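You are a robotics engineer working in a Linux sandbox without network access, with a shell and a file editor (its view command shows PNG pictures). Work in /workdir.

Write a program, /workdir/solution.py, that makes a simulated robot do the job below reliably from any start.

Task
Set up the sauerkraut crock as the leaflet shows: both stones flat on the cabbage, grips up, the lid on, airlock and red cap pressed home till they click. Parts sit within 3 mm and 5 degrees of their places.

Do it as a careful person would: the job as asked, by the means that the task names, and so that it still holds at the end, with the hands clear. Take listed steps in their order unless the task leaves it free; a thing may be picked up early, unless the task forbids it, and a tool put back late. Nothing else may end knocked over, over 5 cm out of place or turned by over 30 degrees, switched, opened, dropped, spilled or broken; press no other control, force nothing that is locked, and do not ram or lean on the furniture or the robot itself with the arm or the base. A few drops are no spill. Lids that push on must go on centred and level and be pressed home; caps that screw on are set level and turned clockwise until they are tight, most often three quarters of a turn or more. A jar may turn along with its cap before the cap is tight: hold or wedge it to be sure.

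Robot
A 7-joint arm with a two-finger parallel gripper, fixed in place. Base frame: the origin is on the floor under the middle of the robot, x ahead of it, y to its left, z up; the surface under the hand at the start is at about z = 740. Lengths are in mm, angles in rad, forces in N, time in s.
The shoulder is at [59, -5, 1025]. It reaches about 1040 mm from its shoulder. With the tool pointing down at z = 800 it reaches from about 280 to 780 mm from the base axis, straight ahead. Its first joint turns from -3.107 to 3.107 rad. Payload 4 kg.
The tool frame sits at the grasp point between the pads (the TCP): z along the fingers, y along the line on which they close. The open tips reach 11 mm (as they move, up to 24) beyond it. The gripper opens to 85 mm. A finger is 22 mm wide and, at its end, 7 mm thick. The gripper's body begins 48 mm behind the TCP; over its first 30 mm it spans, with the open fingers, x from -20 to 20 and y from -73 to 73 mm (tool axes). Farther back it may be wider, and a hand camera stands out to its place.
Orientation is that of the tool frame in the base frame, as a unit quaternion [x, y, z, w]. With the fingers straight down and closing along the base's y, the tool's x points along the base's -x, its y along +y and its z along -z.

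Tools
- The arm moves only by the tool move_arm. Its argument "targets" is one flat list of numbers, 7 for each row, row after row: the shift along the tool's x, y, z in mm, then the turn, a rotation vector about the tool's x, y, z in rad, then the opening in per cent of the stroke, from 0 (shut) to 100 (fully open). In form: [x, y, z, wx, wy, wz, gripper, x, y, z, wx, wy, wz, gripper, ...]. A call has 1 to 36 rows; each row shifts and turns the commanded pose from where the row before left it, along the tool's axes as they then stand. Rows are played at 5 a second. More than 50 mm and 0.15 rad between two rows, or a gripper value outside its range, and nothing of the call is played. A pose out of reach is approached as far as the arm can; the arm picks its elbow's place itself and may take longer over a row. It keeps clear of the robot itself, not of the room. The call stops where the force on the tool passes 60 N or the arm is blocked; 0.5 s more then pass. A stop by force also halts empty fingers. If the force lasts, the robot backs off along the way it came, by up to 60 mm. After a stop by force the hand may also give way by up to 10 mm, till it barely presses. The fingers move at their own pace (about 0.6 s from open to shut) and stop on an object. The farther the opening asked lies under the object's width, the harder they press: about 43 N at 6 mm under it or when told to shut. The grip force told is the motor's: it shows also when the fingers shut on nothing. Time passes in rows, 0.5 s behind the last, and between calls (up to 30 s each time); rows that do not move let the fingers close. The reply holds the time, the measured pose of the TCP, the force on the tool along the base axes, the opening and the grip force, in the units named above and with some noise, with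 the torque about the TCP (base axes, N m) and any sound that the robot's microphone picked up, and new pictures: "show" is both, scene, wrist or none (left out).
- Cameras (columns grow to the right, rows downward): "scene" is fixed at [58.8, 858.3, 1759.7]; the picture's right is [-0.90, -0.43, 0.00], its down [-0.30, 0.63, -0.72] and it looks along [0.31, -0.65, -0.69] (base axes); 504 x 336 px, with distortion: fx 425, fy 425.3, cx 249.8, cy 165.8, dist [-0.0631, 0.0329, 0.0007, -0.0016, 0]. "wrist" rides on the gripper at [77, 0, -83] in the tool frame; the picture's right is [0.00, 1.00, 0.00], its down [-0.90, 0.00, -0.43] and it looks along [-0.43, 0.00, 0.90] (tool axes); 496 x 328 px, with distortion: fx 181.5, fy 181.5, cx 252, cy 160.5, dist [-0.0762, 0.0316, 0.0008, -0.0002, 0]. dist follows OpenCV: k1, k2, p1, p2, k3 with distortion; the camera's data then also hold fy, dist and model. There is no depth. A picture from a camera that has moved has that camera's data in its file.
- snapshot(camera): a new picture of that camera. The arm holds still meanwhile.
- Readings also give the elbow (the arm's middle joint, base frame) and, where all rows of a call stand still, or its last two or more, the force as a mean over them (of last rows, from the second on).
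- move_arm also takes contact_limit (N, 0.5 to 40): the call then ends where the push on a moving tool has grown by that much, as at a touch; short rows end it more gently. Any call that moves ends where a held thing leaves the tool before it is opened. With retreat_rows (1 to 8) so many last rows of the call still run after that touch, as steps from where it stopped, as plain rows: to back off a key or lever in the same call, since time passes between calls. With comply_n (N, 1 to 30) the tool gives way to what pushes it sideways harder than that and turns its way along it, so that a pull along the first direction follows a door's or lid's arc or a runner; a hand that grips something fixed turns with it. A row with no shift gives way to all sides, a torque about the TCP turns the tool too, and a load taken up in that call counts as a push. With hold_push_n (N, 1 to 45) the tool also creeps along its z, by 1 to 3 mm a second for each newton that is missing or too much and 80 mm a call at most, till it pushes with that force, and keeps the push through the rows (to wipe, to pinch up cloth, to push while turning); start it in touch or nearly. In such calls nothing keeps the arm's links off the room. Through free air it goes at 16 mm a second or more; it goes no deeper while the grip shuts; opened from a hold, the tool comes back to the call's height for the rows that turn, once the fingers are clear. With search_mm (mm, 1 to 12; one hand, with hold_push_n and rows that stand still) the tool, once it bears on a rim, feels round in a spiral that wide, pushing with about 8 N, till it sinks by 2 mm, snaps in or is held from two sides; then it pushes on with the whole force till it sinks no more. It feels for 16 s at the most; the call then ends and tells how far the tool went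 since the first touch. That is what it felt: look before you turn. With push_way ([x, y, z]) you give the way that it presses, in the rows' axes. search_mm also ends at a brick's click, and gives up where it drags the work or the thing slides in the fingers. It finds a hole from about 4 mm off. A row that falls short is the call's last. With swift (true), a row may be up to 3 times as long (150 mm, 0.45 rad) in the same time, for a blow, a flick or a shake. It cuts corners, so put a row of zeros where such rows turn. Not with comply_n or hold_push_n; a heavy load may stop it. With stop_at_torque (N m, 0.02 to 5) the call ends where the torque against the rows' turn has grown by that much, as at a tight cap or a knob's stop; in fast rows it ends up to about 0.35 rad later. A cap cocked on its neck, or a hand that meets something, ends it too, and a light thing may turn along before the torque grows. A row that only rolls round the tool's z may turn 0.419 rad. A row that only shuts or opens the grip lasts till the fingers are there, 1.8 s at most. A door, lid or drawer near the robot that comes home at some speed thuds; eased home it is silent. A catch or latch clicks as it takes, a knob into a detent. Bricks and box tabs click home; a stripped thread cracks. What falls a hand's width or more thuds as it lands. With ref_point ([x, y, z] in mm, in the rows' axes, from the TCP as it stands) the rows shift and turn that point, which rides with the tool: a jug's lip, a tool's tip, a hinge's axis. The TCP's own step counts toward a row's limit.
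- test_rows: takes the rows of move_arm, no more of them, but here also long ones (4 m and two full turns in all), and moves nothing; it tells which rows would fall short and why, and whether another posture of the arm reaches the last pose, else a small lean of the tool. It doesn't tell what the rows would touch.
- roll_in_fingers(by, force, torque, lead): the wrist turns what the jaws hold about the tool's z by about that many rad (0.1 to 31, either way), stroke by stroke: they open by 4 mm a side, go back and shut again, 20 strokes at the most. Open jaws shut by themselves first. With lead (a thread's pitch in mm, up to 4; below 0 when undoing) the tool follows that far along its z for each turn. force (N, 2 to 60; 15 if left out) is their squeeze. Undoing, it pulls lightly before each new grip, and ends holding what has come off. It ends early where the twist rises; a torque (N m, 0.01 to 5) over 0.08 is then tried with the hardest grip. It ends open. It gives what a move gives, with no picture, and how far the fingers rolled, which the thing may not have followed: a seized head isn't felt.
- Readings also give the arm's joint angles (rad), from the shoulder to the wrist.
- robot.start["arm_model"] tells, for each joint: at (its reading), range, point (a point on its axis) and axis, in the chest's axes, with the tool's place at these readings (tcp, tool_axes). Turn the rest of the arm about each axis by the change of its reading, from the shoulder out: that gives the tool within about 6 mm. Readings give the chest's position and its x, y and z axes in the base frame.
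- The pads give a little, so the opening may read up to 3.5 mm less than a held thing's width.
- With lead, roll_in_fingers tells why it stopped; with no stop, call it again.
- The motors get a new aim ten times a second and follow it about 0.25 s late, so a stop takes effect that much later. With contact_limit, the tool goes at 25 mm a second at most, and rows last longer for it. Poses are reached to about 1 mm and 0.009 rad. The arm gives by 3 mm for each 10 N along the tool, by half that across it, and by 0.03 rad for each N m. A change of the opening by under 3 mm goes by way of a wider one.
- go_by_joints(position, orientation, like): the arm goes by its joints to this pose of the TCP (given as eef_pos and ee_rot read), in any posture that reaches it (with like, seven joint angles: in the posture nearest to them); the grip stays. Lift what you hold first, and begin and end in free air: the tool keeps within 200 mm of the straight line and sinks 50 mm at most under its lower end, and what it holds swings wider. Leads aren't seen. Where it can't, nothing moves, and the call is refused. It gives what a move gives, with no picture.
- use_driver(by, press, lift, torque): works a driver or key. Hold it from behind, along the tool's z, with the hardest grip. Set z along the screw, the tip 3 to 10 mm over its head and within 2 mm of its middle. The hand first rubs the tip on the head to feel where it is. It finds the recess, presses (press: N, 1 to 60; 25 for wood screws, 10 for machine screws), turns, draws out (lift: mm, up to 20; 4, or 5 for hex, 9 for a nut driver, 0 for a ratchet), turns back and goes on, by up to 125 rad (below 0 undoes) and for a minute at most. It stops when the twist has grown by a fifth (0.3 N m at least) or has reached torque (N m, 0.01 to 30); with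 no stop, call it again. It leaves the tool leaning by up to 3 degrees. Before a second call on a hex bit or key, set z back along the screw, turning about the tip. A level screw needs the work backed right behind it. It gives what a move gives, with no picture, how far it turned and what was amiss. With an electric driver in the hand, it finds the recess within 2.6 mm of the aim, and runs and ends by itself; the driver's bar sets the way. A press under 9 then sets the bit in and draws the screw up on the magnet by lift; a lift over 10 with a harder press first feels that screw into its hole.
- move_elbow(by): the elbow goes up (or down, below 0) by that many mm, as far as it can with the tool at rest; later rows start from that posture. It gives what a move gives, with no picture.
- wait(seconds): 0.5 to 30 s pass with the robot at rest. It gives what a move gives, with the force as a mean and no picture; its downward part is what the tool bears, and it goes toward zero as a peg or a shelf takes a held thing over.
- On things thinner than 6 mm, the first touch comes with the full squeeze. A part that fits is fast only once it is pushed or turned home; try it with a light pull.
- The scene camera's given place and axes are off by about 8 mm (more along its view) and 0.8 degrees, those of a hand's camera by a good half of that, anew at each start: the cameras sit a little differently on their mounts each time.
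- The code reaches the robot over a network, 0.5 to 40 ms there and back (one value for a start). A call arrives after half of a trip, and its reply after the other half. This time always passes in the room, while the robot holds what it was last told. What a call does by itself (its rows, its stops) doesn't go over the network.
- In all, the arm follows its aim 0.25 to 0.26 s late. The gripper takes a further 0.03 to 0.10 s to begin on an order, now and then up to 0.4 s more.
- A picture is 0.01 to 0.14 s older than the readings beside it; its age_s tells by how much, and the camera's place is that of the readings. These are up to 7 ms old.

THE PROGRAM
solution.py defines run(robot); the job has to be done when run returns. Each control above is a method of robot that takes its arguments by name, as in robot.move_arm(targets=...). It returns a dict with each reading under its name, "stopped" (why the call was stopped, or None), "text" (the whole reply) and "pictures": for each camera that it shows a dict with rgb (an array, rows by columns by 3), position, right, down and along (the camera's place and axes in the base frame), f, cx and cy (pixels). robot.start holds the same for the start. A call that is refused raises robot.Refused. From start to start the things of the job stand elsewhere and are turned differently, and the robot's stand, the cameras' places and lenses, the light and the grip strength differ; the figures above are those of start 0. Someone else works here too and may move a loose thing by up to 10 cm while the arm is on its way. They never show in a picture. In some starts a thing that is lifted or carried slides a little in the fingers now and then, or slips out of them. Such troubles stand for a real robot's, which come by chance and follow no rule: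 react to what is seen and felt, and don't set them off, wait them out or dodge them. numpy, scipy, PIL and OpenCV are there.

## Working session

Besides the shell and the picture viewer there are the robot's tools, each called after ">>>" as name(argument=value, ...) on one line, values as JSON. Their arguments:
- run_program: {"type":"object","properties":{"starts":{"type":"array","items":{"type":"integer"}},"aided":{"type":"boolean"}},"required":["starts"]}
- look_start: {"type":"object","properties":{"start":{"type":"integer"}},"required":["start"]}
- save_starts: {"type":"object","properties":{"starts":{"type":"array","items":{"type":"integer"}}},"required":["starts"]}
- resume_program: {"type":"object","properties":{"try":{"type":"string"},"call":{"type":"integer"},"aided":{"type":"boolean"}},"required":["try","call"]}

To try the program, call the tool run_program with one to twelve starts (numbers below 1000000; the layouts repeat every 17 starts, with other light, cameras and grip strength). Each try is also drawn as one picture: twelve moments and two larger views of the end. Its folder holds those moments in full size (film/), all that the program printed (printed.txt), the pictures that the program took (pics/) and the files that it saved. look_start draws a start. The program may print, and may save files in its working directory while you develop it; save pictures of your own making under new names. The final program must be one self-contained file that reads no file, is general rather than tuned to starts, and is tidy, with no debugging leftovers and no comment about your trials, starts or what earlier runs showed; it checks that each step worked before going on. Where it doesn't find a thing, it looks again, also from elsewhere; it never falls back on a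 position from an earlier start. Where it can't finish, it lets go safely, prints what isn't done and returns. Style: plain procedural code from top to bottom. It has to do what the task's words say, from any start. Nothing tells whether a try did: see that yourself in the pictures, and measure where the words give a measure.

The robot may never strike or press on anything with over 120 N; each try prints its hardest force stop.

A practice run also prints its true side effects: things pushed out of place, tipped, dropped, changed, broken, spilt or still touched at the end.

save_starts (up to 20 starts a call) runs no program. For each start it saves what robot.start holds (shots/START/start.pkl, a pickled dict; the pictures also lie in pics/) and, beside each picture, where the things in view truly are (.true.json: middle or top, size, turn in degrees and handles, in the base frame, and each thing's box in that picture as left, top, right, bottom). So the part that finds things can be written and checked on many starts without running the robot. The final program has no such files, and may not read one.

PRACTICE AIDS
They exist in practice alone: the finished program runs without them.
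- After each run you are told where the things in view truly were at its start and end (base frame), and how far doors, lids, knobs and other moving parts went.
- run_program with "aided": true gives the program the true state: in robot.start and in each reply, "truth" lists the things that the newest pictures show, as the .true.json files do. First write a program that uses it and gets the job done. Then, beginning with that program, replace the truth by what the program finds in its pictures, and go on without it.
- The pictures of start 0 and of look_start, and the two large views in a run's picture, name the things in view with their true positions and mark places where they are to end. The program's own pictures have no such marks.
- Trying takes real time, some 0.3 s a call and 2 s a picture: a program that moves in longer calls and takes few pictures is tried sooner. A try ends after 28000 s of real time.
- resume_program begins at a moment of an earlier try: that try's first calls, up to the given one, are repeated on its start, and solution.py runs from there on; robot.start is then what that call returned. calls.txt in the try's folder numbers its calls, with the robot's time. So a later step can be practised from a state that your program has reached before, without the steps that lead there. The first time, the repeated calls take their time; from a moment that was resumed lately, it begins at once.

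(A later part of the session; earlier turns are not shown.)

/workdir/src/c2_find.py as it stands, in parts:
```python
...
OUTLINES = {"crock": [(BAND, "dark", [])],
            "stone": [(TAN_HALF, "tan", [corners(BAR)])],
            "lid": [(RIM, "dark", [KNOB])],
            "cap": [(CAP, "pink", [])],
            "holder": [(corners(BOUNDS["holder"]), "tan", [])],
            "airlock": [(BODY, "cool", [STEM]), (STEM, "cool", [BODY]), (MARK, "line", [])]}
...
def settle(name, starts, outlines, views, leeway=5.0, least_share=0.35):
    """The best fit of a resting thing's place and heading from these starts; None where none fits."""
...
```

```bash
cd /workdir; ls; cat src/build.sh; wc -l src/*.py solution.py; cat src/c2_find.py
```

```text
dev
pics
runs
shots
solution.py
src
start0
viz
cd /workdir/src
cat a_head.py b_arm.py c_see.py c2_find.py d_plan.py e_task.py > final.py
cat final.py "$@" > ../solution.py
   205 src/a_head.py
   257 src/b_arm.py
   285 src/c2_find.py
   282 src/c_see.py
   174 src/d_plan.py
   328 src/e_task.py
  1531 src/final.py
  1507 src/final_027b.py
    33 src/shim_check.py
    19 src/shim_fix.py
    30 src/shim_log.py
    22 src/shim_probe.py
     9 src/shim_resume.py
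     6 src/shim_survey.py
    44 src/shim_truth.py
  1531 solution.py
  6263 total


# ---------------------------------------------------------------- recognising things

# The colour class of each shape, the height at which it shows best, and its number of headings.
LOOKS = {"crock": ("is brown", 122, 1), "lid": ("is brown", 11, 1), "cap": ("is red", 7, 1),
         "holder": ("is wood", 20, 36), "stone": ("is tan", 10, 36), "airlock": ("is clear", 15.5, 48)}
BAND = rings((74.7, 95.5), (74.1, 123), (72.4, 126.5))
HALF, TAN_HALF = (np.vstack([half_disc(58.5 + rim, 1.5 - rim, z) for z in (0.5, 16.9)]) for rim in (-0.2, 0.4))
RIM, KNOB, GROMMET = rings((73.2, 10.2), (73.2, 12.1)), rings((19.5, 20), (19.5, 36)), ring(10.5, 35.2)
BODY, STEM, MARK = rings((15.5, 22), (15.5, 84)), rings((4, 0), (4, 22)), ring(15.6, 52)
CAP = rings((17.6, 0), (18.65, 3), (18.65, 12.6))
BAR_TOP = corners((-20, 20, 19.3, 32.5, 35, 35.5))
BAND_UNDER_LID, BODY_ON_LID = BAND - (0, 0, SEAT["lid"][1]), BODY + (0, 0, SEAT["airlock"][1])
OUTLINES = {"crock": [(BAND, "dark", [])],
            "stone": [(TAN_HALF, "tan", [corners(BAR)])],
            "lid": [(RIM, "dark", [KNOB])],
            "cap": [(CAP, "pink", [])],
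            "holder": [(corners(BOUNDS["holder"]), "tan", [])],
            "airlock": [(BODY, "cool", [STEM]), (STEM, "cool", [BODY]), (MARK, "line", [])]}
# The outlines by which the parts are measured on the crock.
SEATED = {"stone": [(BAR_TOP, "light", [])],
          "lid": [(RIM, "dark", [BAND_UNDER_LID, BODY_ON_LID]), (GROMMET, "dark", [])],
          "airlock": [(BODY, "light", [])],
          "cap": [(CAP, "red", [])]}
# Where they show their colour there.
PATCH = {"lid": ring(45, 16), "airlock": rings((11, 45), (11, 65), (11, 84)), "cap": ring(11, 12.6)}
# The outlines by which they are measured between the fingers.
HELD = {"stone": [(HALF, "any", [corners(BAR)])],
        "lid": OUTLINES["lid"],
        "airlock": [(BODY, "cool", [STEM]), (BODY, "any", [STEM]), (STEM, "any", [BODY])] + 2 * [(MARK, "line", [])],
        "cap": [(CAP * (1.015, 1.015, 1), "red", [])]}


def distance_outside(shape, x, y):
    """How far points lie outside a shape seen from above, with the thing's middle at the origin."""
    if shape == "stone":
        return np.maximum(np.hypot(x, y + 30) - 58, -28.5 - y)
    if shape == "holder":
        return np.maximum(abs(x), abs(y)) - 35
    if shape == "airlock":
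        return np.minimum(np.maximum(abs(x + 11) - 31, abs(y) - 15.5), np.maximum(abs(x - 30) - 12, abs(y) - 5))
    if shape == "crock":
        return abs(np.hypot(x, y) - 68) - 7
    return np.hypot(x, y) - BOUNDS[shape][1]


def from_above(views, channel, grid):
    """A colour class at a grid of points, as the mean over the pictures that show them."""
    total, count = 0.006, 0.02
    for view in views:
        pixels = project(view, grid.reshape(-1, 3))
        seen = in_sight(pixels, view["hidden"])
        total, count = total + seen * sample(view[channel], pixels), count + seen
    return np.float32(total / count).reshape(grid.shape[:2])


def level_grid(centre, reach, cell, z):
    """A square grid of points at the height z."""
    steps = np.arange(-int(reach / cell), int(reach / cell) + 1) * cell
    return np.dstack(np.broadcast_arrays(centre[0] + steps, centre[1] + steps[:, None], z))


def scan(shape, views, centre, reach, floor=TABLE):
    """A score up to 1, and the pose near `centre` at which a shape and its colour fit best."""
    channel, height, count = LOOKS[shape]
    cell, size = 2.0 if reach < 300 else 3.0, 90 if count == 1 else 70
    grid = level_grid(centre, reach + size, cell, floor + height)
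    plan = from_above(views, channel, grid)
    away = np.linalg.norm(grid[..., :2] - centre[:2], axis=2)
    allowed = (away <= reach) & (grid[..., :2] @ W["table"][:, :2].T + W["table"][:, 2] < 0).all(2)
    best = (-1.0, None)
    for angle in headings(count):
        x, y, _ = np.moveaxis(apply(turn(z=-angle), level_grid((0, 0), size, cell, 0)), 2, 0)
        outside = distance_outside(shape, x, y)
        inner, outer = outside < 0, (outside > 1.5) & (outside < 11)
        scores = cv2.filter2D(plan, -1, inner / inner.sum() - outer / outer.sum()) - 0.05 * away / max(reach, 100)
        scores[~allowed] = -1
        if scores.max() > best[0]:
            x, y, _ = grid.reshape(-1, 3)[scores.argmax()]
            best = (scores.max(), resting(shape, x, y, angle, floor))
    return best


def screened(view, clouds):
    """The picture with the pixels of these convex shapes taken as hidden."""
    camera = view["tool"] @ W["mount"]
    ahead = [cloud[apply(inverse(camera), cloud)[:, 2] > 20] for cloud in clouds]
    return dict(view, hidden=view["hidden"] | covered(view, [cloud for cloud in ahead if len(cloud) > 2], 2))


def find_table(views):
    """The edges of the table top, as rows a, b, c with a x + b y + c below 0 inside."""
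    grid = level_grid(from_polar(W["bearing"], 500, 0), 700, 10, TABLE)
    white = cv2.erode(np.uint8(from_above(views, "is white", grid) > 0.6), np.ones((3, 3)))
    _, labels, stats, _ = cv2.connectedComponentsWithStats(white)
    return ConvexHull(grid[labels == 1 + stats[1:, cv2.CC_STAT_AREA].argmax(), :2]).equations


def stacked():
    """The crock and the parts that rest in or on it."""
    return {"crock"} | {name for name, pose in W["things"].items() if pose[2, 3] > TABLE + 45 and name != W["held"]}


def without_others(name, views):
    """The pictures without the held part and, for a thing on the table, without all other things."""
    clouds = {other: apply(pose, SKIN[KIND[other]]) for other, pose in W["things"].items()
              if other not in (name, W["held"])}
    # The red cap shows well in front of the crock's pale foot.
    if name == "cap" and "crock" in clouds:
        clouds["crock"] = clouds["crock"][clouds["crock"][:, 2] > TABLE + 70]
    clouds = [] if name in stacked() else [*clouds.values(), W["leaflet"]]
    if W["held"]:
        return [screened(view, clouds + [apply(view["tool"] @ W["in hand"], SKIN[KIND[W["held"]]])]) for view in views]
    return [screened(view, clouds) for view in views]


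def values_at(views, channel, points):
    """A channel's mean at these points, over the pictures that show most of them; else nan."""
    values = []
    for view in views:
        pixels = project(view, points)
        seen = in_sight(pixels, view["hidden"])
        if seen.mean() > 0.5:
            values.append(sample(view[channel], pixels[seen]).mean())
    return np.mean(values) if values else np.nan


def stem_evidence(pose, views):
    """How well an airlock lies this way round: its stem shows, and the water at that end is bluer."""
    stem = [values_at(views, "is clear", apply(pose, [(0, y, z) for z in range(2, 13)])) for y in (-8, -2, 2, 8)]
    halves = [values_at(views, "cool", apply(pose, [(0, y, z + dz) for y in range(-9, 10, 3) for dz in (-4, 0, 4)]))
              for z in (34, 72)]
    return np.nan_to_num(np.dot((-1, 1, 1, -1), stem), nan=0.1) + 5 * np.nan_to_num(halves[0] - halves[1])


def open_side_up(pose, views):
    """Whether the cap shows its dark inside."""
    inside, edge = (values_at(views, "red", apply(pose, ring(radius, 12.6))) for radius in (12.5, 16.8))
    return inside < 0.75 * edge


def settle(name, starts, outlines, views, leeway=5.0, least_share=0.35):
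    """The best fit of a resting thing's place and heading from these starts; None where none fits."""
    fits = []
    for pose in starts:
        centre = middle(name, pose)
        turns = KIND[name] in ("stone", "holder") or not level(pose)
        nearest = min(np.linalg.norm((view["tool"] @ W["mount"])[:3, 3] - centre) for view in views)
        reach = int(np.clip(200 * leeway / nearest, 3, 8))
        freedom = (leeway, leeway, 0, 0, 0, 0.1 * turns)
        fits.append(fit(outlines, pose, views, shift(*centre), freedom, (reach, reach, 3, 2, 2)))
    pose, share = max(fits, key=lambda option: option[1])
    return pose if share > least_share else None


def detect(name, views, centre, reach):
    """The pose of a thing on the table; None where it isn't seen."""
    kind, views = KIND[name], without_others(name, views)
    if kind == "cap" and name in W["things"] and not level(W["things"][name]):
        pose = settle(name, [W["things"][name]], OUTLINES[kind], views, 3, 0.7)
        if pose is not None:
            return pose
    score, pose = scan(kind, views, centre, reach)
    if score < 0.2:
        return None
    starts = [pose, pose @ shift(z=106) @ turn(x=np.pi)] if kind == "airlock" else [pose]
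    if name in W["things"] and np.linalg.norm(middle(name, pose) - centre) < 15:
        starts.append(W["things"][name])
    pose = settle(name, starts, OUTLINES[kind], views)
    if kind == "cap" and settle(name, starts, OUTLINES[kind], views, least_share=0.75) is None:
        x, y, _ = scan(kind, views, starts[0][:3, 3], 30, TABLE + 12)[1][:3, 3]
        starts += [shift(x, y, TABLE) @ turn(z=angle / 2) @ ON_EDGE for angle in headings(10)]
        pose = settle(name, starts, OUTLINES[kind], views)
    if pose is not None and kind == "airlock":
        known = W["things"][name][:3, 2] if reach <= 10 else np.zeros(3)
        pose = max(pose, pose @ shift(z=104) @ turn(x=np.pi),
                   key=lambda option: stem_evidence(option, views) + known @ option[:3, 2])
        pose = settle(name, [pose], OUTLINES[kind], views, 3)
    if pose is not None and kind == "cap":
        W["cap upside down"] = level(pose) and open_side_up(pose, views)
    return pose


def find_things(views, names):
    """Look for these things anywhere on the table."""
    for name in names:
        pose = detect(name, views, from_polar(W["bearing"], 520, 0), 520)
        if pose is not None:
            W["things"][name] = pose
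        if name == "crock" and not len(W["leaflet"]):
            W["leaflet"] = find_leaflet(without_others("lid", views))


def follow_crock(views, reach):
    """Find the crock again, open or closed, and move along what it bears; tells whether it is there."""
    old = W["things"]["crock"]
    if "lid" in stacked():
        score, pose = scan("lid", views, old[:3, 3], reach, TABLE + SEAT["lid"][1])
        outline = np.vstack([BAND, RIM + (0, 0, SEAT["lid"][1])])
    else:
        (score, pose), outline = scan("crock", views, old[:3, 3], reach), BAND
    if score <= 0.15:
        return False
    starts = [shift(*pose[:2, 3], TABLE)]
    if apart(starts[0], old)[0] < 25:
        starts.append(old)
    pose = settle("crock", starts, [(outline, "dark", [])], views)
    if pose is None:
        return False
    for name in stacked():
        W["things"][name] = shift(*(pose - old)[:3, 3]) @ W["things"][name]
    return True


def stone_in_crock(name, views):
    """The pose of a stone on the cabbage, by its colour and its bright grip; None where there is none."""
    poses = [seat_pose(name, angle) @ shift(x, y)
             for angle in headings(72) for x in (-4, 0, 4) for y in range(-24, 5, 3)]
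    for other in stacked() - {name, "crock"}:
        poses = [pose for pose in poses if np.linalg.norm(middle(name, pose) - middle(other, W["things"][other])) > 40]
    spots = ([(x, y, 36) for x in range(-16, 17, 8) for y in (22, 26, 30)],
             [(x, y, 36) for x in range(-16, 17, 8) for y in (14, 38)] + [(-26, 26, 36), (26, 26, 36)],
             half_disc(44, 8, 17)[::3])
    grip, around, body = (from_above(views, channel, np.array([apply(pose, points) for pose in poses])).mean(1)
                          for channel, points in zip(("light", "light", "is tan"), spots))
    scores = grip - around + 0.3 * body
    if scores.max() <= 0.3:
        return None
    starts = [poses[scores.argmax()]]
    if apart(starts[0], W["things"][name])[1] < 0.3:
        starts.append(W["things"][name])
    return settle(name, starts, SEATED["stone"], views, 3)


def part_on_crock(name, views):
    """The pose of the lid, the airlock or the cap in its place; None where it isn't there."""
    pose = W["things"][name]
    if values_at(views, LOOKS[name][0], apply(pose, PATCH[name])) < 0.2:
        return None
    return settle(name, [pose], SEATED[name], views, 2, 0.5)


def likenesses(name, pose):
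    """The poses that can't be told from this one: a round part looks the same at every heading."""
    if name == "cap" and not level(pose):
        return [pose @ flip @ turn(z=angle) for flip in (shift(), shift(z=13) @ turn(x=np.pi)) for angle in headings(2)]
    return [pose @ turn(z=angle) for angle in headings(24 if name not in MATE and level(pose) else 1)]


def relocate(name, views, reach=130):
    """Measure a thing again, on the table or on the crock; tells whether it is there."""
    old, kind = W["things"][name], KIND[name]
    if name in stacked():
        views = without_others(name, views)
        if not follow_crock(views, reach):
            return False
        if name == "crock":
            return True
        pose = stone_in_crock(name, views) if kind == "stone" else part_on_crock(name, views)
    else:
        pose = detect(name, views, middle(name, old), reach)
    if pose is not None:
        W["things"][name] = min(likenesses(name, pose), key=lambda like: apart(like, old)[1])
    return pose is not None


def check_hand(view):
    """Measure how the held part sits between the fingers, where it may have slid or swung."""
    name, tool = W["held"], view["tool"]
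    old, outlines = tool @ W["in hand"], HELD[KIND[name]]
    pivot = shift(*apply(tool, (0, 0, 15))) @ turn(z=heading_of(tool))
    swings = [pivot @ turn(y=angle) @ inverse(pivot) @ old for angle in (0, -0.13, 0.13, -0.26, 0.26)]
    starts = [raised(pose, height) for pose in swings for height in (0, -6, 6)] + [raised(old, -12), raised(old, 12)]
    starts += [tool @ shift(z=depth) @ W["in hand"] for depth in (-7, 7)]
    leeway = (0.25 if name in MATE else 1.5, 0.2, 4, 0, 0.03, 0)

    def merit(option):
        pose, share = option
        return share - np.dot((0.006, 0.25), apart(pivot, pose @ inverse(old) @ pivot))

    pose, share = max((fit(outlines, start, [view], pivot, leeway, (5, 4, 3, 2, 2)) for start in starts), key=merit)
    unmoved = fit(outlines, old, [view], tool, (0.1, 0.1, 0.1, 0, 0, 0), (2,))[1]
    if share > max(unmoved + 0.15, 0.5) and np.linalg.norm(apply(pose - old, SKIN[KIND[name]]), axis=1).max() > 2:
        W["in hand"] = shift(y=(inverse(tool) @ (old - pose))[1, 3]) @ inverse(tool) @ pose
```

```bash
cd /workdir; python - <<'EOF'
import re
p='src/c2_find.py'
s=open(p).read()
old='''    pose = settle(name, starts, OUTLINES[kind], views)
    if kind == "cap" and settle(name, starts, OUTLINES[kind], views, least_share=0.75) is None:
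'''
new='''    pose = settle(name, starts, OUTLINES[kind], views, least_share=0.75 if kind == "cap" else 0.35)
    # A cap that fits badly lying flat may stand on its edge.
    if pose is None and kind == "cap":
'''
assert old in s
open(p,'w').write(s.replace(old,new))
EOF
cat src/a_head.py src/b_arm.py
```

```text
"""Set up the sauerkraut crock: two stones, the lid, the airlock and its red cap.

The hand camera surveys the table and fits each thing's shape to its pictures. Each part is then
looked at again, taken, measured between the fingers, felt into its place and looked at once more.

Lengths are in mm and angles in rad. A pose is a 4x4 matrix. Each thing's frame has its origin
at the foot of its axis (for a stone, the axis of the whole disc) and z up along it.
"""
import itertools
import re

import cv2
import numpy as np
from scipy.ndimage import map_coordinates
from scipy.optimize import least_squares
from scipy.spatial import ConvexHull
from scipy.spatial.transform import Rotation

TABLE = 740.0
SHOULDER = np.array([60.0, 0.0, 1025.0])
UPPER_ARM, FOREARM, HAND = 420.8, 314.3, 309.7
JOINT_LOW = np.array([-3.05, -2.2, -3.05, 0.035, -3.05, -2.04, -3.05])
JOINT_HIGH = np.array([3.05, 2.2, 3.05, 2.53, 3.05, 2.04, 3.05])
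# Beyond this angle of the first joint, the elbow has to swing round the robot's own mast.
MAST_SIDE = 1.55
STROKE = 85.0
HOVER = 70.0
# Width, depth and height of the leaflet's sloping face.
LEAFLET = (420, 193, 265)

KIND = {"crock": "crock", "lid": "lid", "cap": "cap", "holder": "holder",
        "first stone": "stone", "second stone": "stone", "airlock": "airlock"}
# What each part sits on, and how far above that thing's origin.
SEAT = {"first stone": ("crock", 78.0), "second stone": ("crock", 78.0), "lid": ("crock", 121.0),
        "airlock": ("lid", 14.0), "cap": ("airlock", 74.5)}
MATE = {"first stone": "second stone", "second stone": "first stone"}

# All that the program knows about the robot and the room; run() fills it.
#   tool, aim: the measured and the commanded tool pose; opening, asked: the same for the fingers
#   held, width, in hand: the part in the fingers, its width there and its pose in the tool frame
#   things: each thing's pose as last seen; seated: the parts that were felt or heard to seat
#   bearing, table, work area, leaflet: where the work lies; split: the line between the stones
#   mount, pads, tint: the hand camera's calibration
W = {}


# ---------------------------------------------------------------- poses

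def shift(x=0.0, y=0.0, z=0.0):
    pose = np.eye(4)
    pose[:3, 3] = x, y, z
    return pose


def turn(x=0.0, y=0.0, z=0.0):
    pose = np.eye(4)
    pose[:3, :3] = cv2.Rodrigues(np.array([x, y, z], float))[0]
    return pose


def inverse(pose):
    return np.linalg.inv(pose)


def apply(pose, points):
    return np.asarray(points, float) @ pose[:3, :3].T + pose[:3, 3]


def rotvec(pose):
    return Rotation.from_matrix(pose[:3, :3]).as_rotvec()


def apart(a, b):
    """Distance and angle between two poses."""
    return np.linalg.norm(a[:3, 3] - b[:3, 3]), np.linalg.norm(rotvec(inverse(a) @ b))


def blend(a, b, share):
    """The pose that lies this share of the way from a to b."""
    pose = a @ turn(*share * rotvec(inverse(a) @ b))
    pose[:3, 3] = a[:3, 3] + share * (b[:3, 3] - a[:3, 3])
    return pose


def wrap(angle):
    return (angle + np.pi) % (2 * np.pi) - np.pi


def raised(pose, height):
    return shift(z=height) @ pose


def tool_pose(point, heading, lean):
    """Fingers down, the camera's side toward `heading`, the tips swung that way by `lean`."""
    return shift(*point) @ turn(z=heading) @ turn(x=np.pi) @ turn(y=lean)


def heading_of(tool):
    return np.arctan2(tool[0, 1], -tool[1, 1])


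def polar(point):
    """Bearing and distance of a point, seen from the shoulder."""
    x, y = point[0] - SHOULDER[0], point[1] - SHOULDER[1]
    return np.arctan2(y, x), np.hypot(x, y)


def from_polar(bearing, radius, z):
    return np.array([SHOULDER[0] + radius * np.cos(bearing), SHOULDER[1] + radius * np.sin(bearing), z])


def headings(count):
    """So many angles, evenly spread over a full turn."""
    return np.arange(count) * 2 * np.pi / count


# ---------------------------------------------------------------- shapes

def ring(radius, z, count=72):
    angle = headings(count)
    return np.column_stack([radius * np.cos(angle), radius * np.sin(angle), np.full(count, z)])


def rings(*profile):
    """Points on circles about the z axis, each given by its radius and height."""
    return np.vstack([ring(radius, z) for radius, z in profile])


def corners(box):
    return np.array(list(itertools.product(box[0:2], box[2:4], box[4:6])), float)


def half_disc(radius, flat, z):
    angle = np.linspace(np.arcsin(flat / radius), np.pi - np.arcsin(flat / radius), 37)
    return np.column_stack([radius * np.cos(angle), radius * np.sin(angle), np.full(37, z)])


def turned_skin(*profile):
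    """Points about 5 mm apart on a surface of revolution."""
    points = []
    for a, b in itertools.pairwise(np.array(profile, float)):
        for radius, z in np.linspace(a, b, int(np.linalg.norm(b - a) / 5) + 2):
            points.append(ring(radius, z, int(1.25 * radius) + 1))
    return np.vstack(points)


def box_skin(box):
    """Points about 5 mm apart that fill a box."""
    axes = [np.linspace(a, b, int((b - a) / 5) + 2) for a, b in zip(box[0::2], box[1::2])]
    return np.array(list(itertools.product(*axes)))


BAR = (-20.5, 20.5, 19.0, 33.0, 17.5, 36.0)
CAMERA = (20, 106, 0, 28, -130, -72)
BOUNDS = {"stone": (-58.5, 58.5, 1.5, 58.5, 0, 36), "lid": (-73.5, 73.5, -73.5, 73.5, 0, 36),
          "airlock": (-15.5, 15.5, -15.5, 15.5, 0, 84), "cap": (-19, 19, -19, 19, 0, 13),
          "holder": (-35, 35, -35, 35, 0, 32), "crock": (-76, 76, -76, 76, 0, 128)}
DISC = turned_skin((58.5, 0), (58.5, 17.5), (0, 17.5))
SKIN = {"crock": turned_skin((76, 0), (76, 128), (63, 128), (63, 78)),
        "stone": np.vstack([DISC[DISC[:, 1] > 1], box_skin(BAR)]),
        "lid": turned_skin((73.5, 5), (73.5, 11), (19.5, 20), (19.5, 36), (0, 36)),
        "airlock": turned_skin((4, 0), (4, 22), (15.5, 22), (15.5, 84), (0, 84)),
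        "cap": turned_skin((18.75, 0), (18.75, 13), (0, 13)),
        "holder": box_skin(BOUNDS["holder"])}
# The airlock's frame when it lies with its middle over the origin and its stem along x.
LYING = shift(42, 0, 15.5) @ turn(y=-np.pi / 2)
# The cap's frame when it stands on its edge there.
ON_EDGE = shift(6.5, 0, 18.75) @ turn(y=-np.pi / 2)


def middle(name, pose):
    """The middle of the box round a thing."""
    return apply(pose, np.reshape(BOUNDS[KIND[name]], (3, 2)).mean(1))


def level(pose):
    """Whether a thing's axis points up."""
    return pose[2, 2] > 0.5


def resting(kind, x, y, heading, z=TABLE):
    """The pose of a part that lies flat with its middle over x, y."""
    pose = shift(x, y, z) @ turn(z=heading)
    return pose @ LYING if kind == "airlock" else pose @ shift(y=-30 if kind == "stone" else 0)


def tip_reach(opening):
    """How far the fingertips stand beyond the TCP."""
    return 24 - 13 * (np.clip(opening, 0, STROKE) / STROKE) ** 2.3


def finger_boxes(opening):
    """The finger on the +y side as boxes (x, y and z ranges) in the tool frame."""
    y, tip = opening / 2, tip_reach(opening)
    return [(-11, 11, y, y + 7, tip - 38, tip), (-8, 8, y + 7, y + 11.5, tip - 38, tip - 9),
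            (-11, 11, y, y + 20, tip - 47, tip - 37), (-11, 11, y, y + 32, tip - 64, tip - 46),
            (-11, 11, y, max(y + 32, 66.5), -100, tip - 63), (-20, 20, 0.6 * y, y + 12, -85, tip - 42)]


def hand_boxes(opening):
    """The +y half of fingers, palm, connector, wrist and camera."""
    return finger_boxes(opening) + [
        (-38, 38, 0, 22, -150, -62), (-27, 27, 0, 38, -150, -62), (-51, 0, 0, 15, -145, -70),
        (-50, 50, 0, 30, -365, -140), (-36, 36, 0, 50, -365, -140),
        CAMERA, (20, 98, 0, 50, -200, -122)]


# ---------------------------------------------------------------- reach and room

def joints_for(tool):
    """Joint angles with the elbow up for a tool pose, or None where it is out of reach."""
    wrist = tool[:3, 3] - HAND * tool[:3, 2]
    bearing, radius = polar(wrist)
    height = wrist[2] - SHOULDER[2]
    bend = (radius ** 2 + height ** 2 - UPPER_ARM ** 2 - FOREARM ** 2) / (2 * UPPER_ARM * FOREARM)
    if abs(bend) > 1 or radius < 230:
        return None
    elbow = np.arccos(bend)
    pitch = np.arctan2(radius, height) - np.arctan2(FOREARM * np.sin(elbow), UPPER_ARM + FOREARM * bend)
    m = (turn(z=bearing) @ turn(y=pitch + elbow)).T @ tool
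    return np.array([bearing, pitch, 0, elbow, -np.arctan2(m[1, 2], m[0, 2]),
                     np.arccos(np.clip(m[2, 2], -1, 1)), wrap(np.pi - np.arctan2(m[2, 1], -m[2, 0]))])


def joint_margin(tool):
    """How far the arm is from a joint's end, a straight elbow or a straight wrist."""
    joints = joints_for(tool)
    if joints is None:
        return -1.0
    return min((joints - JOINT_LOW).min(), (JOINT_HIGH - joints).min(), joints[3] - 0.1, joints[5] - 0.1)


def obstacles(*without):
    """Points on everything that stands on the table, but for the things named."""
    skins = [apply(pose, SKIN[KIND[name]]) for name, pose in W["things"].items() if name not in without]
    return np.vstack(skins + [W["leaflet"]])


def highest(names):
    """The height of the top of these things, but for a held one."""
    tops = [apply(W["things"][name], SKIN[KIND[name]])[:, 2].max() for name in names if name != W["held"]]
    return max(tops, default=TABLE)


def box_gap(boxes, local):
    """Least distance from boxes to points in their frame, 40 at most."""
    low, high = np.array(boxes)[:, 0::2], np.array(boxes)[:, 1::2]
    near = local[((local > low.min(0) - 40) & (local < high.max(0) + 40)).all(1), None]
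    outside = np.maximum(np.maximum(low - near, near - high), 0)
    return np.sqrt((outside ** 2).sum(2).min(initial=1600))


def hand_gap(tool, opening, points):
    """Least distance to points from the hand."""
    local = apply(inverse(tool), points)
    local[:, 1] = np.abs(local[:, 1])
    return box_gap(hand_boxes(opening), local)


def part_gap(name, pose, points):
    """Least distance to points from a part, which lies both within its box and within its cylinder."""
    local, bounds = apply(inverse(pose), points), BOUNDS[KIND[name]]
    radial = np.column_stack([np.hypot(*local.T[:2]), np.full(len(local), bounds[3]), local[:, 2]])
    return max(box_gap([bounds], local), box_gap([bounds], radial))


def strain(tool, opening, points, drop=HOVER):
    """A price for coming straight down to a tool pose: 0 is easy, inf can't be done."""
    way = [raised(tool, height) for height in (drop, drop / 2, 12, 0)]
    margin = min(joint_margin(way[0]), joint_margin(tool))
    if margin < 0.15 or tool[2, 2] > -0.6 or apply(tool, corners(CAMERA))[:, 2].min() < TABLE + 3:
        return np.inf
    gap = min(hand_gap(pose, opening, points) for pose in way)
    if gap < 0.5:
        return np.inf
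    return 6 * max(0.45 - margin, 0) + 0.03 * max(10 - gap, 0) ** 2 + 3 * max(joints_for(tool)[0] - MAST_SIDE, 0)


def within_reach(tool):
    """The pose itself, or the nearest one toward the shoulder that the elbow can stretch to."""
    wrist = tool[:3, 3] - HAND * tool[:3, 2]
    bearing, radius = polar(wrist)
    excess = max(radius - np.sqrt(max(728 ** 2 - (wrist[2] - SHOULDER[2]) ** 2, 0)), 0)
    return shift(-excess * np.cos(bearing), -excess * np.sin(bearing)) @ tool


def sweep(start, end):
    """Poses from start to end round the shoulder; the camera never swings through the arm's side."""
    ends = []
    for pose in (start, end):
        bearing, radius = polar(pose[:3, 3])
        ends.append([bearing, radius, pose[2, 3], wrap(heading_of(pose) - bearing)])
    leans = [turn(z=-heading_of(pose)) @ shift(*-pose[:3, 3]) @ pose for pose in (start, end)]
    change = np.abs(np.subtract(*ends))
    length = np.linalg.norm(change[:3] * [max(ends[0][1], ends[1][1]), 1, 1])
    angle = change[0] + change[3] + apart(*leans)[1]
    count = int(max(length / 30, angle / 0.11)) + 1
    poses = []
    for share in np.arange(1, count + 1) / count:
        bearing, radius, z, heading = np.add(np.multiply(ends[0], 1 - share), np.multiply(ends[1], share))
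        pose = shift(*from_polar(bearing, radius, z)) @ turn(z=bearing + heading) @ blend(*leans, share)
        poses.append(within_reach(pose))
    return poses


def least_gap(poses, opening, points):
    """The least room, up to 18 mm, that hand and held part have along a way; -1 if the arm can't follow."""
    joints = [joints_for(pose) for pose in poses]
    if min(map(joint_margin, poses)) < 0.06 or any(np.abs(a - b).max() > 1 for a, b in itertools.pairwise(joints)):
        return -1.0
    gaps = [hand_gap(pose, opening, points) for pose in poses]
    if W["held"]:
        gaps += [part_gap(W["held"], pose @ W["in hand"], points) for pose in poses]
    return min(gaps + [18])


def climb(pose, z, opening, points):
    """The roomiest way from a pose up to the height z: straight up, or slanting to some side."""
    best, room = None, min(least_gap([pose], opening, points), 18) - 0.5
    for aside, way in [(0, 0)] + list(itertools.product((30, 70, 140), polar(pose[:3, 3])[0] + np.pi + headings(8))):
        top = shift(aside * np.cos(way), aside * np.sin(way), z - pose[2, 3]) @ pose
        poses = [pose] + [within_reach(blend(pose, top, share)) for share in np.linspace(0, 1, 13)[1:]]
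        gap = least_gap(poses, opening, points) - aside / 100
        if best is None or gap > best[0]:
            best = (gap, poses)
        if gap > room - aside / 100:
            break
    return best[1] if best[0] > 0 else None


def route(goal, opening):
    """Tool poses that lead to the goal clear of everything, or None."""
    start, points = W["aim"], obstacles(W["held"])
    if apart(start, goal)[0] < 110:
        poses = sweep(start, goal) + [goal]
        if least_gap(poses, opening, points) > max(least_gap([start, goal], opening, points) - 2, 0):
            return poses
    lowest = max(start[2, 3], goal[2, 3], highest(W["things"]) + 70)
    for extra, (furthest, upright) in itertools.product((0, 60, 130), ((900, False), (600, False), (560, True))):
        up, down = (climb(pose, lowest + extra, opening, points) for pose in (start, goal))
        if up and down:
            turns = []
            for top in (up[-1], down[-1]):
                bearing, radius = polar(top[:3, 3])
                point = from_polar(bearing, min(radius, furthest), top[2, 3])
                turns.append(tool_pose(point, heading_of(top), 0) if upright else shift(*point - top[:3, 3]) @ top)
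            across = [pose for a, b in itertools.pairwise([up[-1], *turns, down[-1]]) for pose in sweep(a, b)]
            if least_gap(across, opening, points) > 15:
                return up + across + down[::-1]
    return None


# ---------------------------------------------------------------- moving

def note(reply):
    """Keep the readings of a reply, and take in a click or the loss of the held part."""
    W["tool"] = shift(*reply["eef_pos"])
    W["tool"][:3, :3] = Rotation.from_quat(reply["ee_rot"]).as_matrix()
    W["opening"] = reply["opening"]
    name = W["held"]
    if name and W["opening"] < W["width"] - 4:
        W["things"][name] = resting(KIND[name], *middle(name, W["tool"] @ W["in hand"])[:2], 0)
        W["held"] = None
    elif name and re.search("heard.*(snap|click)", reply["text"]):
        W["seated"].add(name)
    return reply


def play(poses, step=40.0, **options):
    """Take the tool through these poses in straight lines; tells whether it went unstopped."""
    rows = []
    for a, b in itertools.pairwise([W["aim"]] + poses):
        distance, angle = apart(a, b)
        count = int(np.ceil(max(distance / step, angle / 0.13) - 1e-6))
        for here, there in itertools.pairwise(blend(a, b, k / count) for k in range(count + 1) if count):
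            row = inverse(here) @ there
            rows.append([*row[:3, 3], *rotvec(row), 100 * W["asked"] / STROKE])
    for first in range(0, len(rows), 36):
        reply = note(W["robot"].move_arm(targets=np.ravel(rows[first:first + 36]).tolist(), **options))
        if reply["stopped"]:
            W["aim"] = W["tool"]
            return False
    W["aim"] = poses[-1]
    if "contact_limit" not in options:
        if apart(poses[-1], W["tool"])[0] > 1.5:
            note(W["robot"].wait(seconds=0.7))
        distance, angle = apart(poses[-1], W["tool"])
        W["aim"] = blend(poses[-1], W["tool"], 0.3 if distance < 3 and angle < 0.03 else 1)
    return True


def fingers(opening):
    """Ask for this opening and wait for the fingers."""
    W["asked"] = float(np.clip(opening, 0, STROKE))
    note(W["robot"].move_arm(targets=[0.0] * 6 + [100 * W["asked"] / STROKE]))


def go_by_joints(goal):
    """Go to a pose with the elbow up, if the tool is high enough to swing; tells whether it went."""
    like = joints_for(goal)
    if like is None or W["tool"][2, 3] < highest(W["things"]) + 110:
        return False
    try:
        note(W["robot"].go_by_joints(position=goal[:3, 3].tolist(), like=like.tolist(),
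                                     orientation=Rotation.from_matrix(goal[:3, :3]).as_quat().tolist()))
    except W["robot"].Refused:
        return False
    W["aim"] = W["tool"]
    return True


def untangle(here):
    """Rise and bring the arm into a plain posture: where it is if `here` allows, or else toward the front."""
    rise(max(1090 - W["aim"][2, 3], 10))
    bearings = np.clip(W["bearing"], -1, 1) * np.array([1, 0.5, 0])
    goals = [tool_pose(from_polar(bearing, 480, 1090), bearing, 0.3) for bearing in bearings]
    for goal in [W["aim"]] + goals if here else goals:
        if go_by_joints(goal):
            break


def travel(goal):
    """Bring the tool to a pose in free air; tells whether it got there."""
    held = W["held"]
    for attempt in range(3):
        poses = route(goal, W["opening"])
        if poses is None:
            return False
        play(poses)
        distance, angle = apart(goal, W["tool"])
        if W["held"] != held:
            return False
        if distance < 4 and angle < 0.04:
            return True
        untangle(here=attempt == 0)
    return False


def beside(goal):
    """Whether the held part's foot stands beside where this tool pose would put it, and not right over it."""
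    return np.linalg.norm(((goal - W["tool"]) @ W["in hand"])[:2, 3]) > 0.8


def trim(goal):
    """Move by what the measured tool lacks to a pose close by."""
    W["aim"] = W["tool"]
    play([raised(W["tool"], goal[2, 3] - W["tool"][2, 3]), goal])


def feel(goal, force, step=4.0):
    """Go straight toward a pose and stop at a touch; tells whether there was one."""
    start = W["aim"]
    if play([goal], step, contact_limit=force):
        return False
    way = (goal - start)[:3, 3]
    W["aim"] = blend(start, goal, (W["tool"] - start)[:3, 3] @ way / max(way @ way, 1))
    return True


def rise(height):
    """Go straight up, and toward the shoulder only where the arm is too short for that."""
    return play([within_reach(raised(W["aim"], part * height)) for part in (0.1, 0.3, 0.6, 1)], 25)
```

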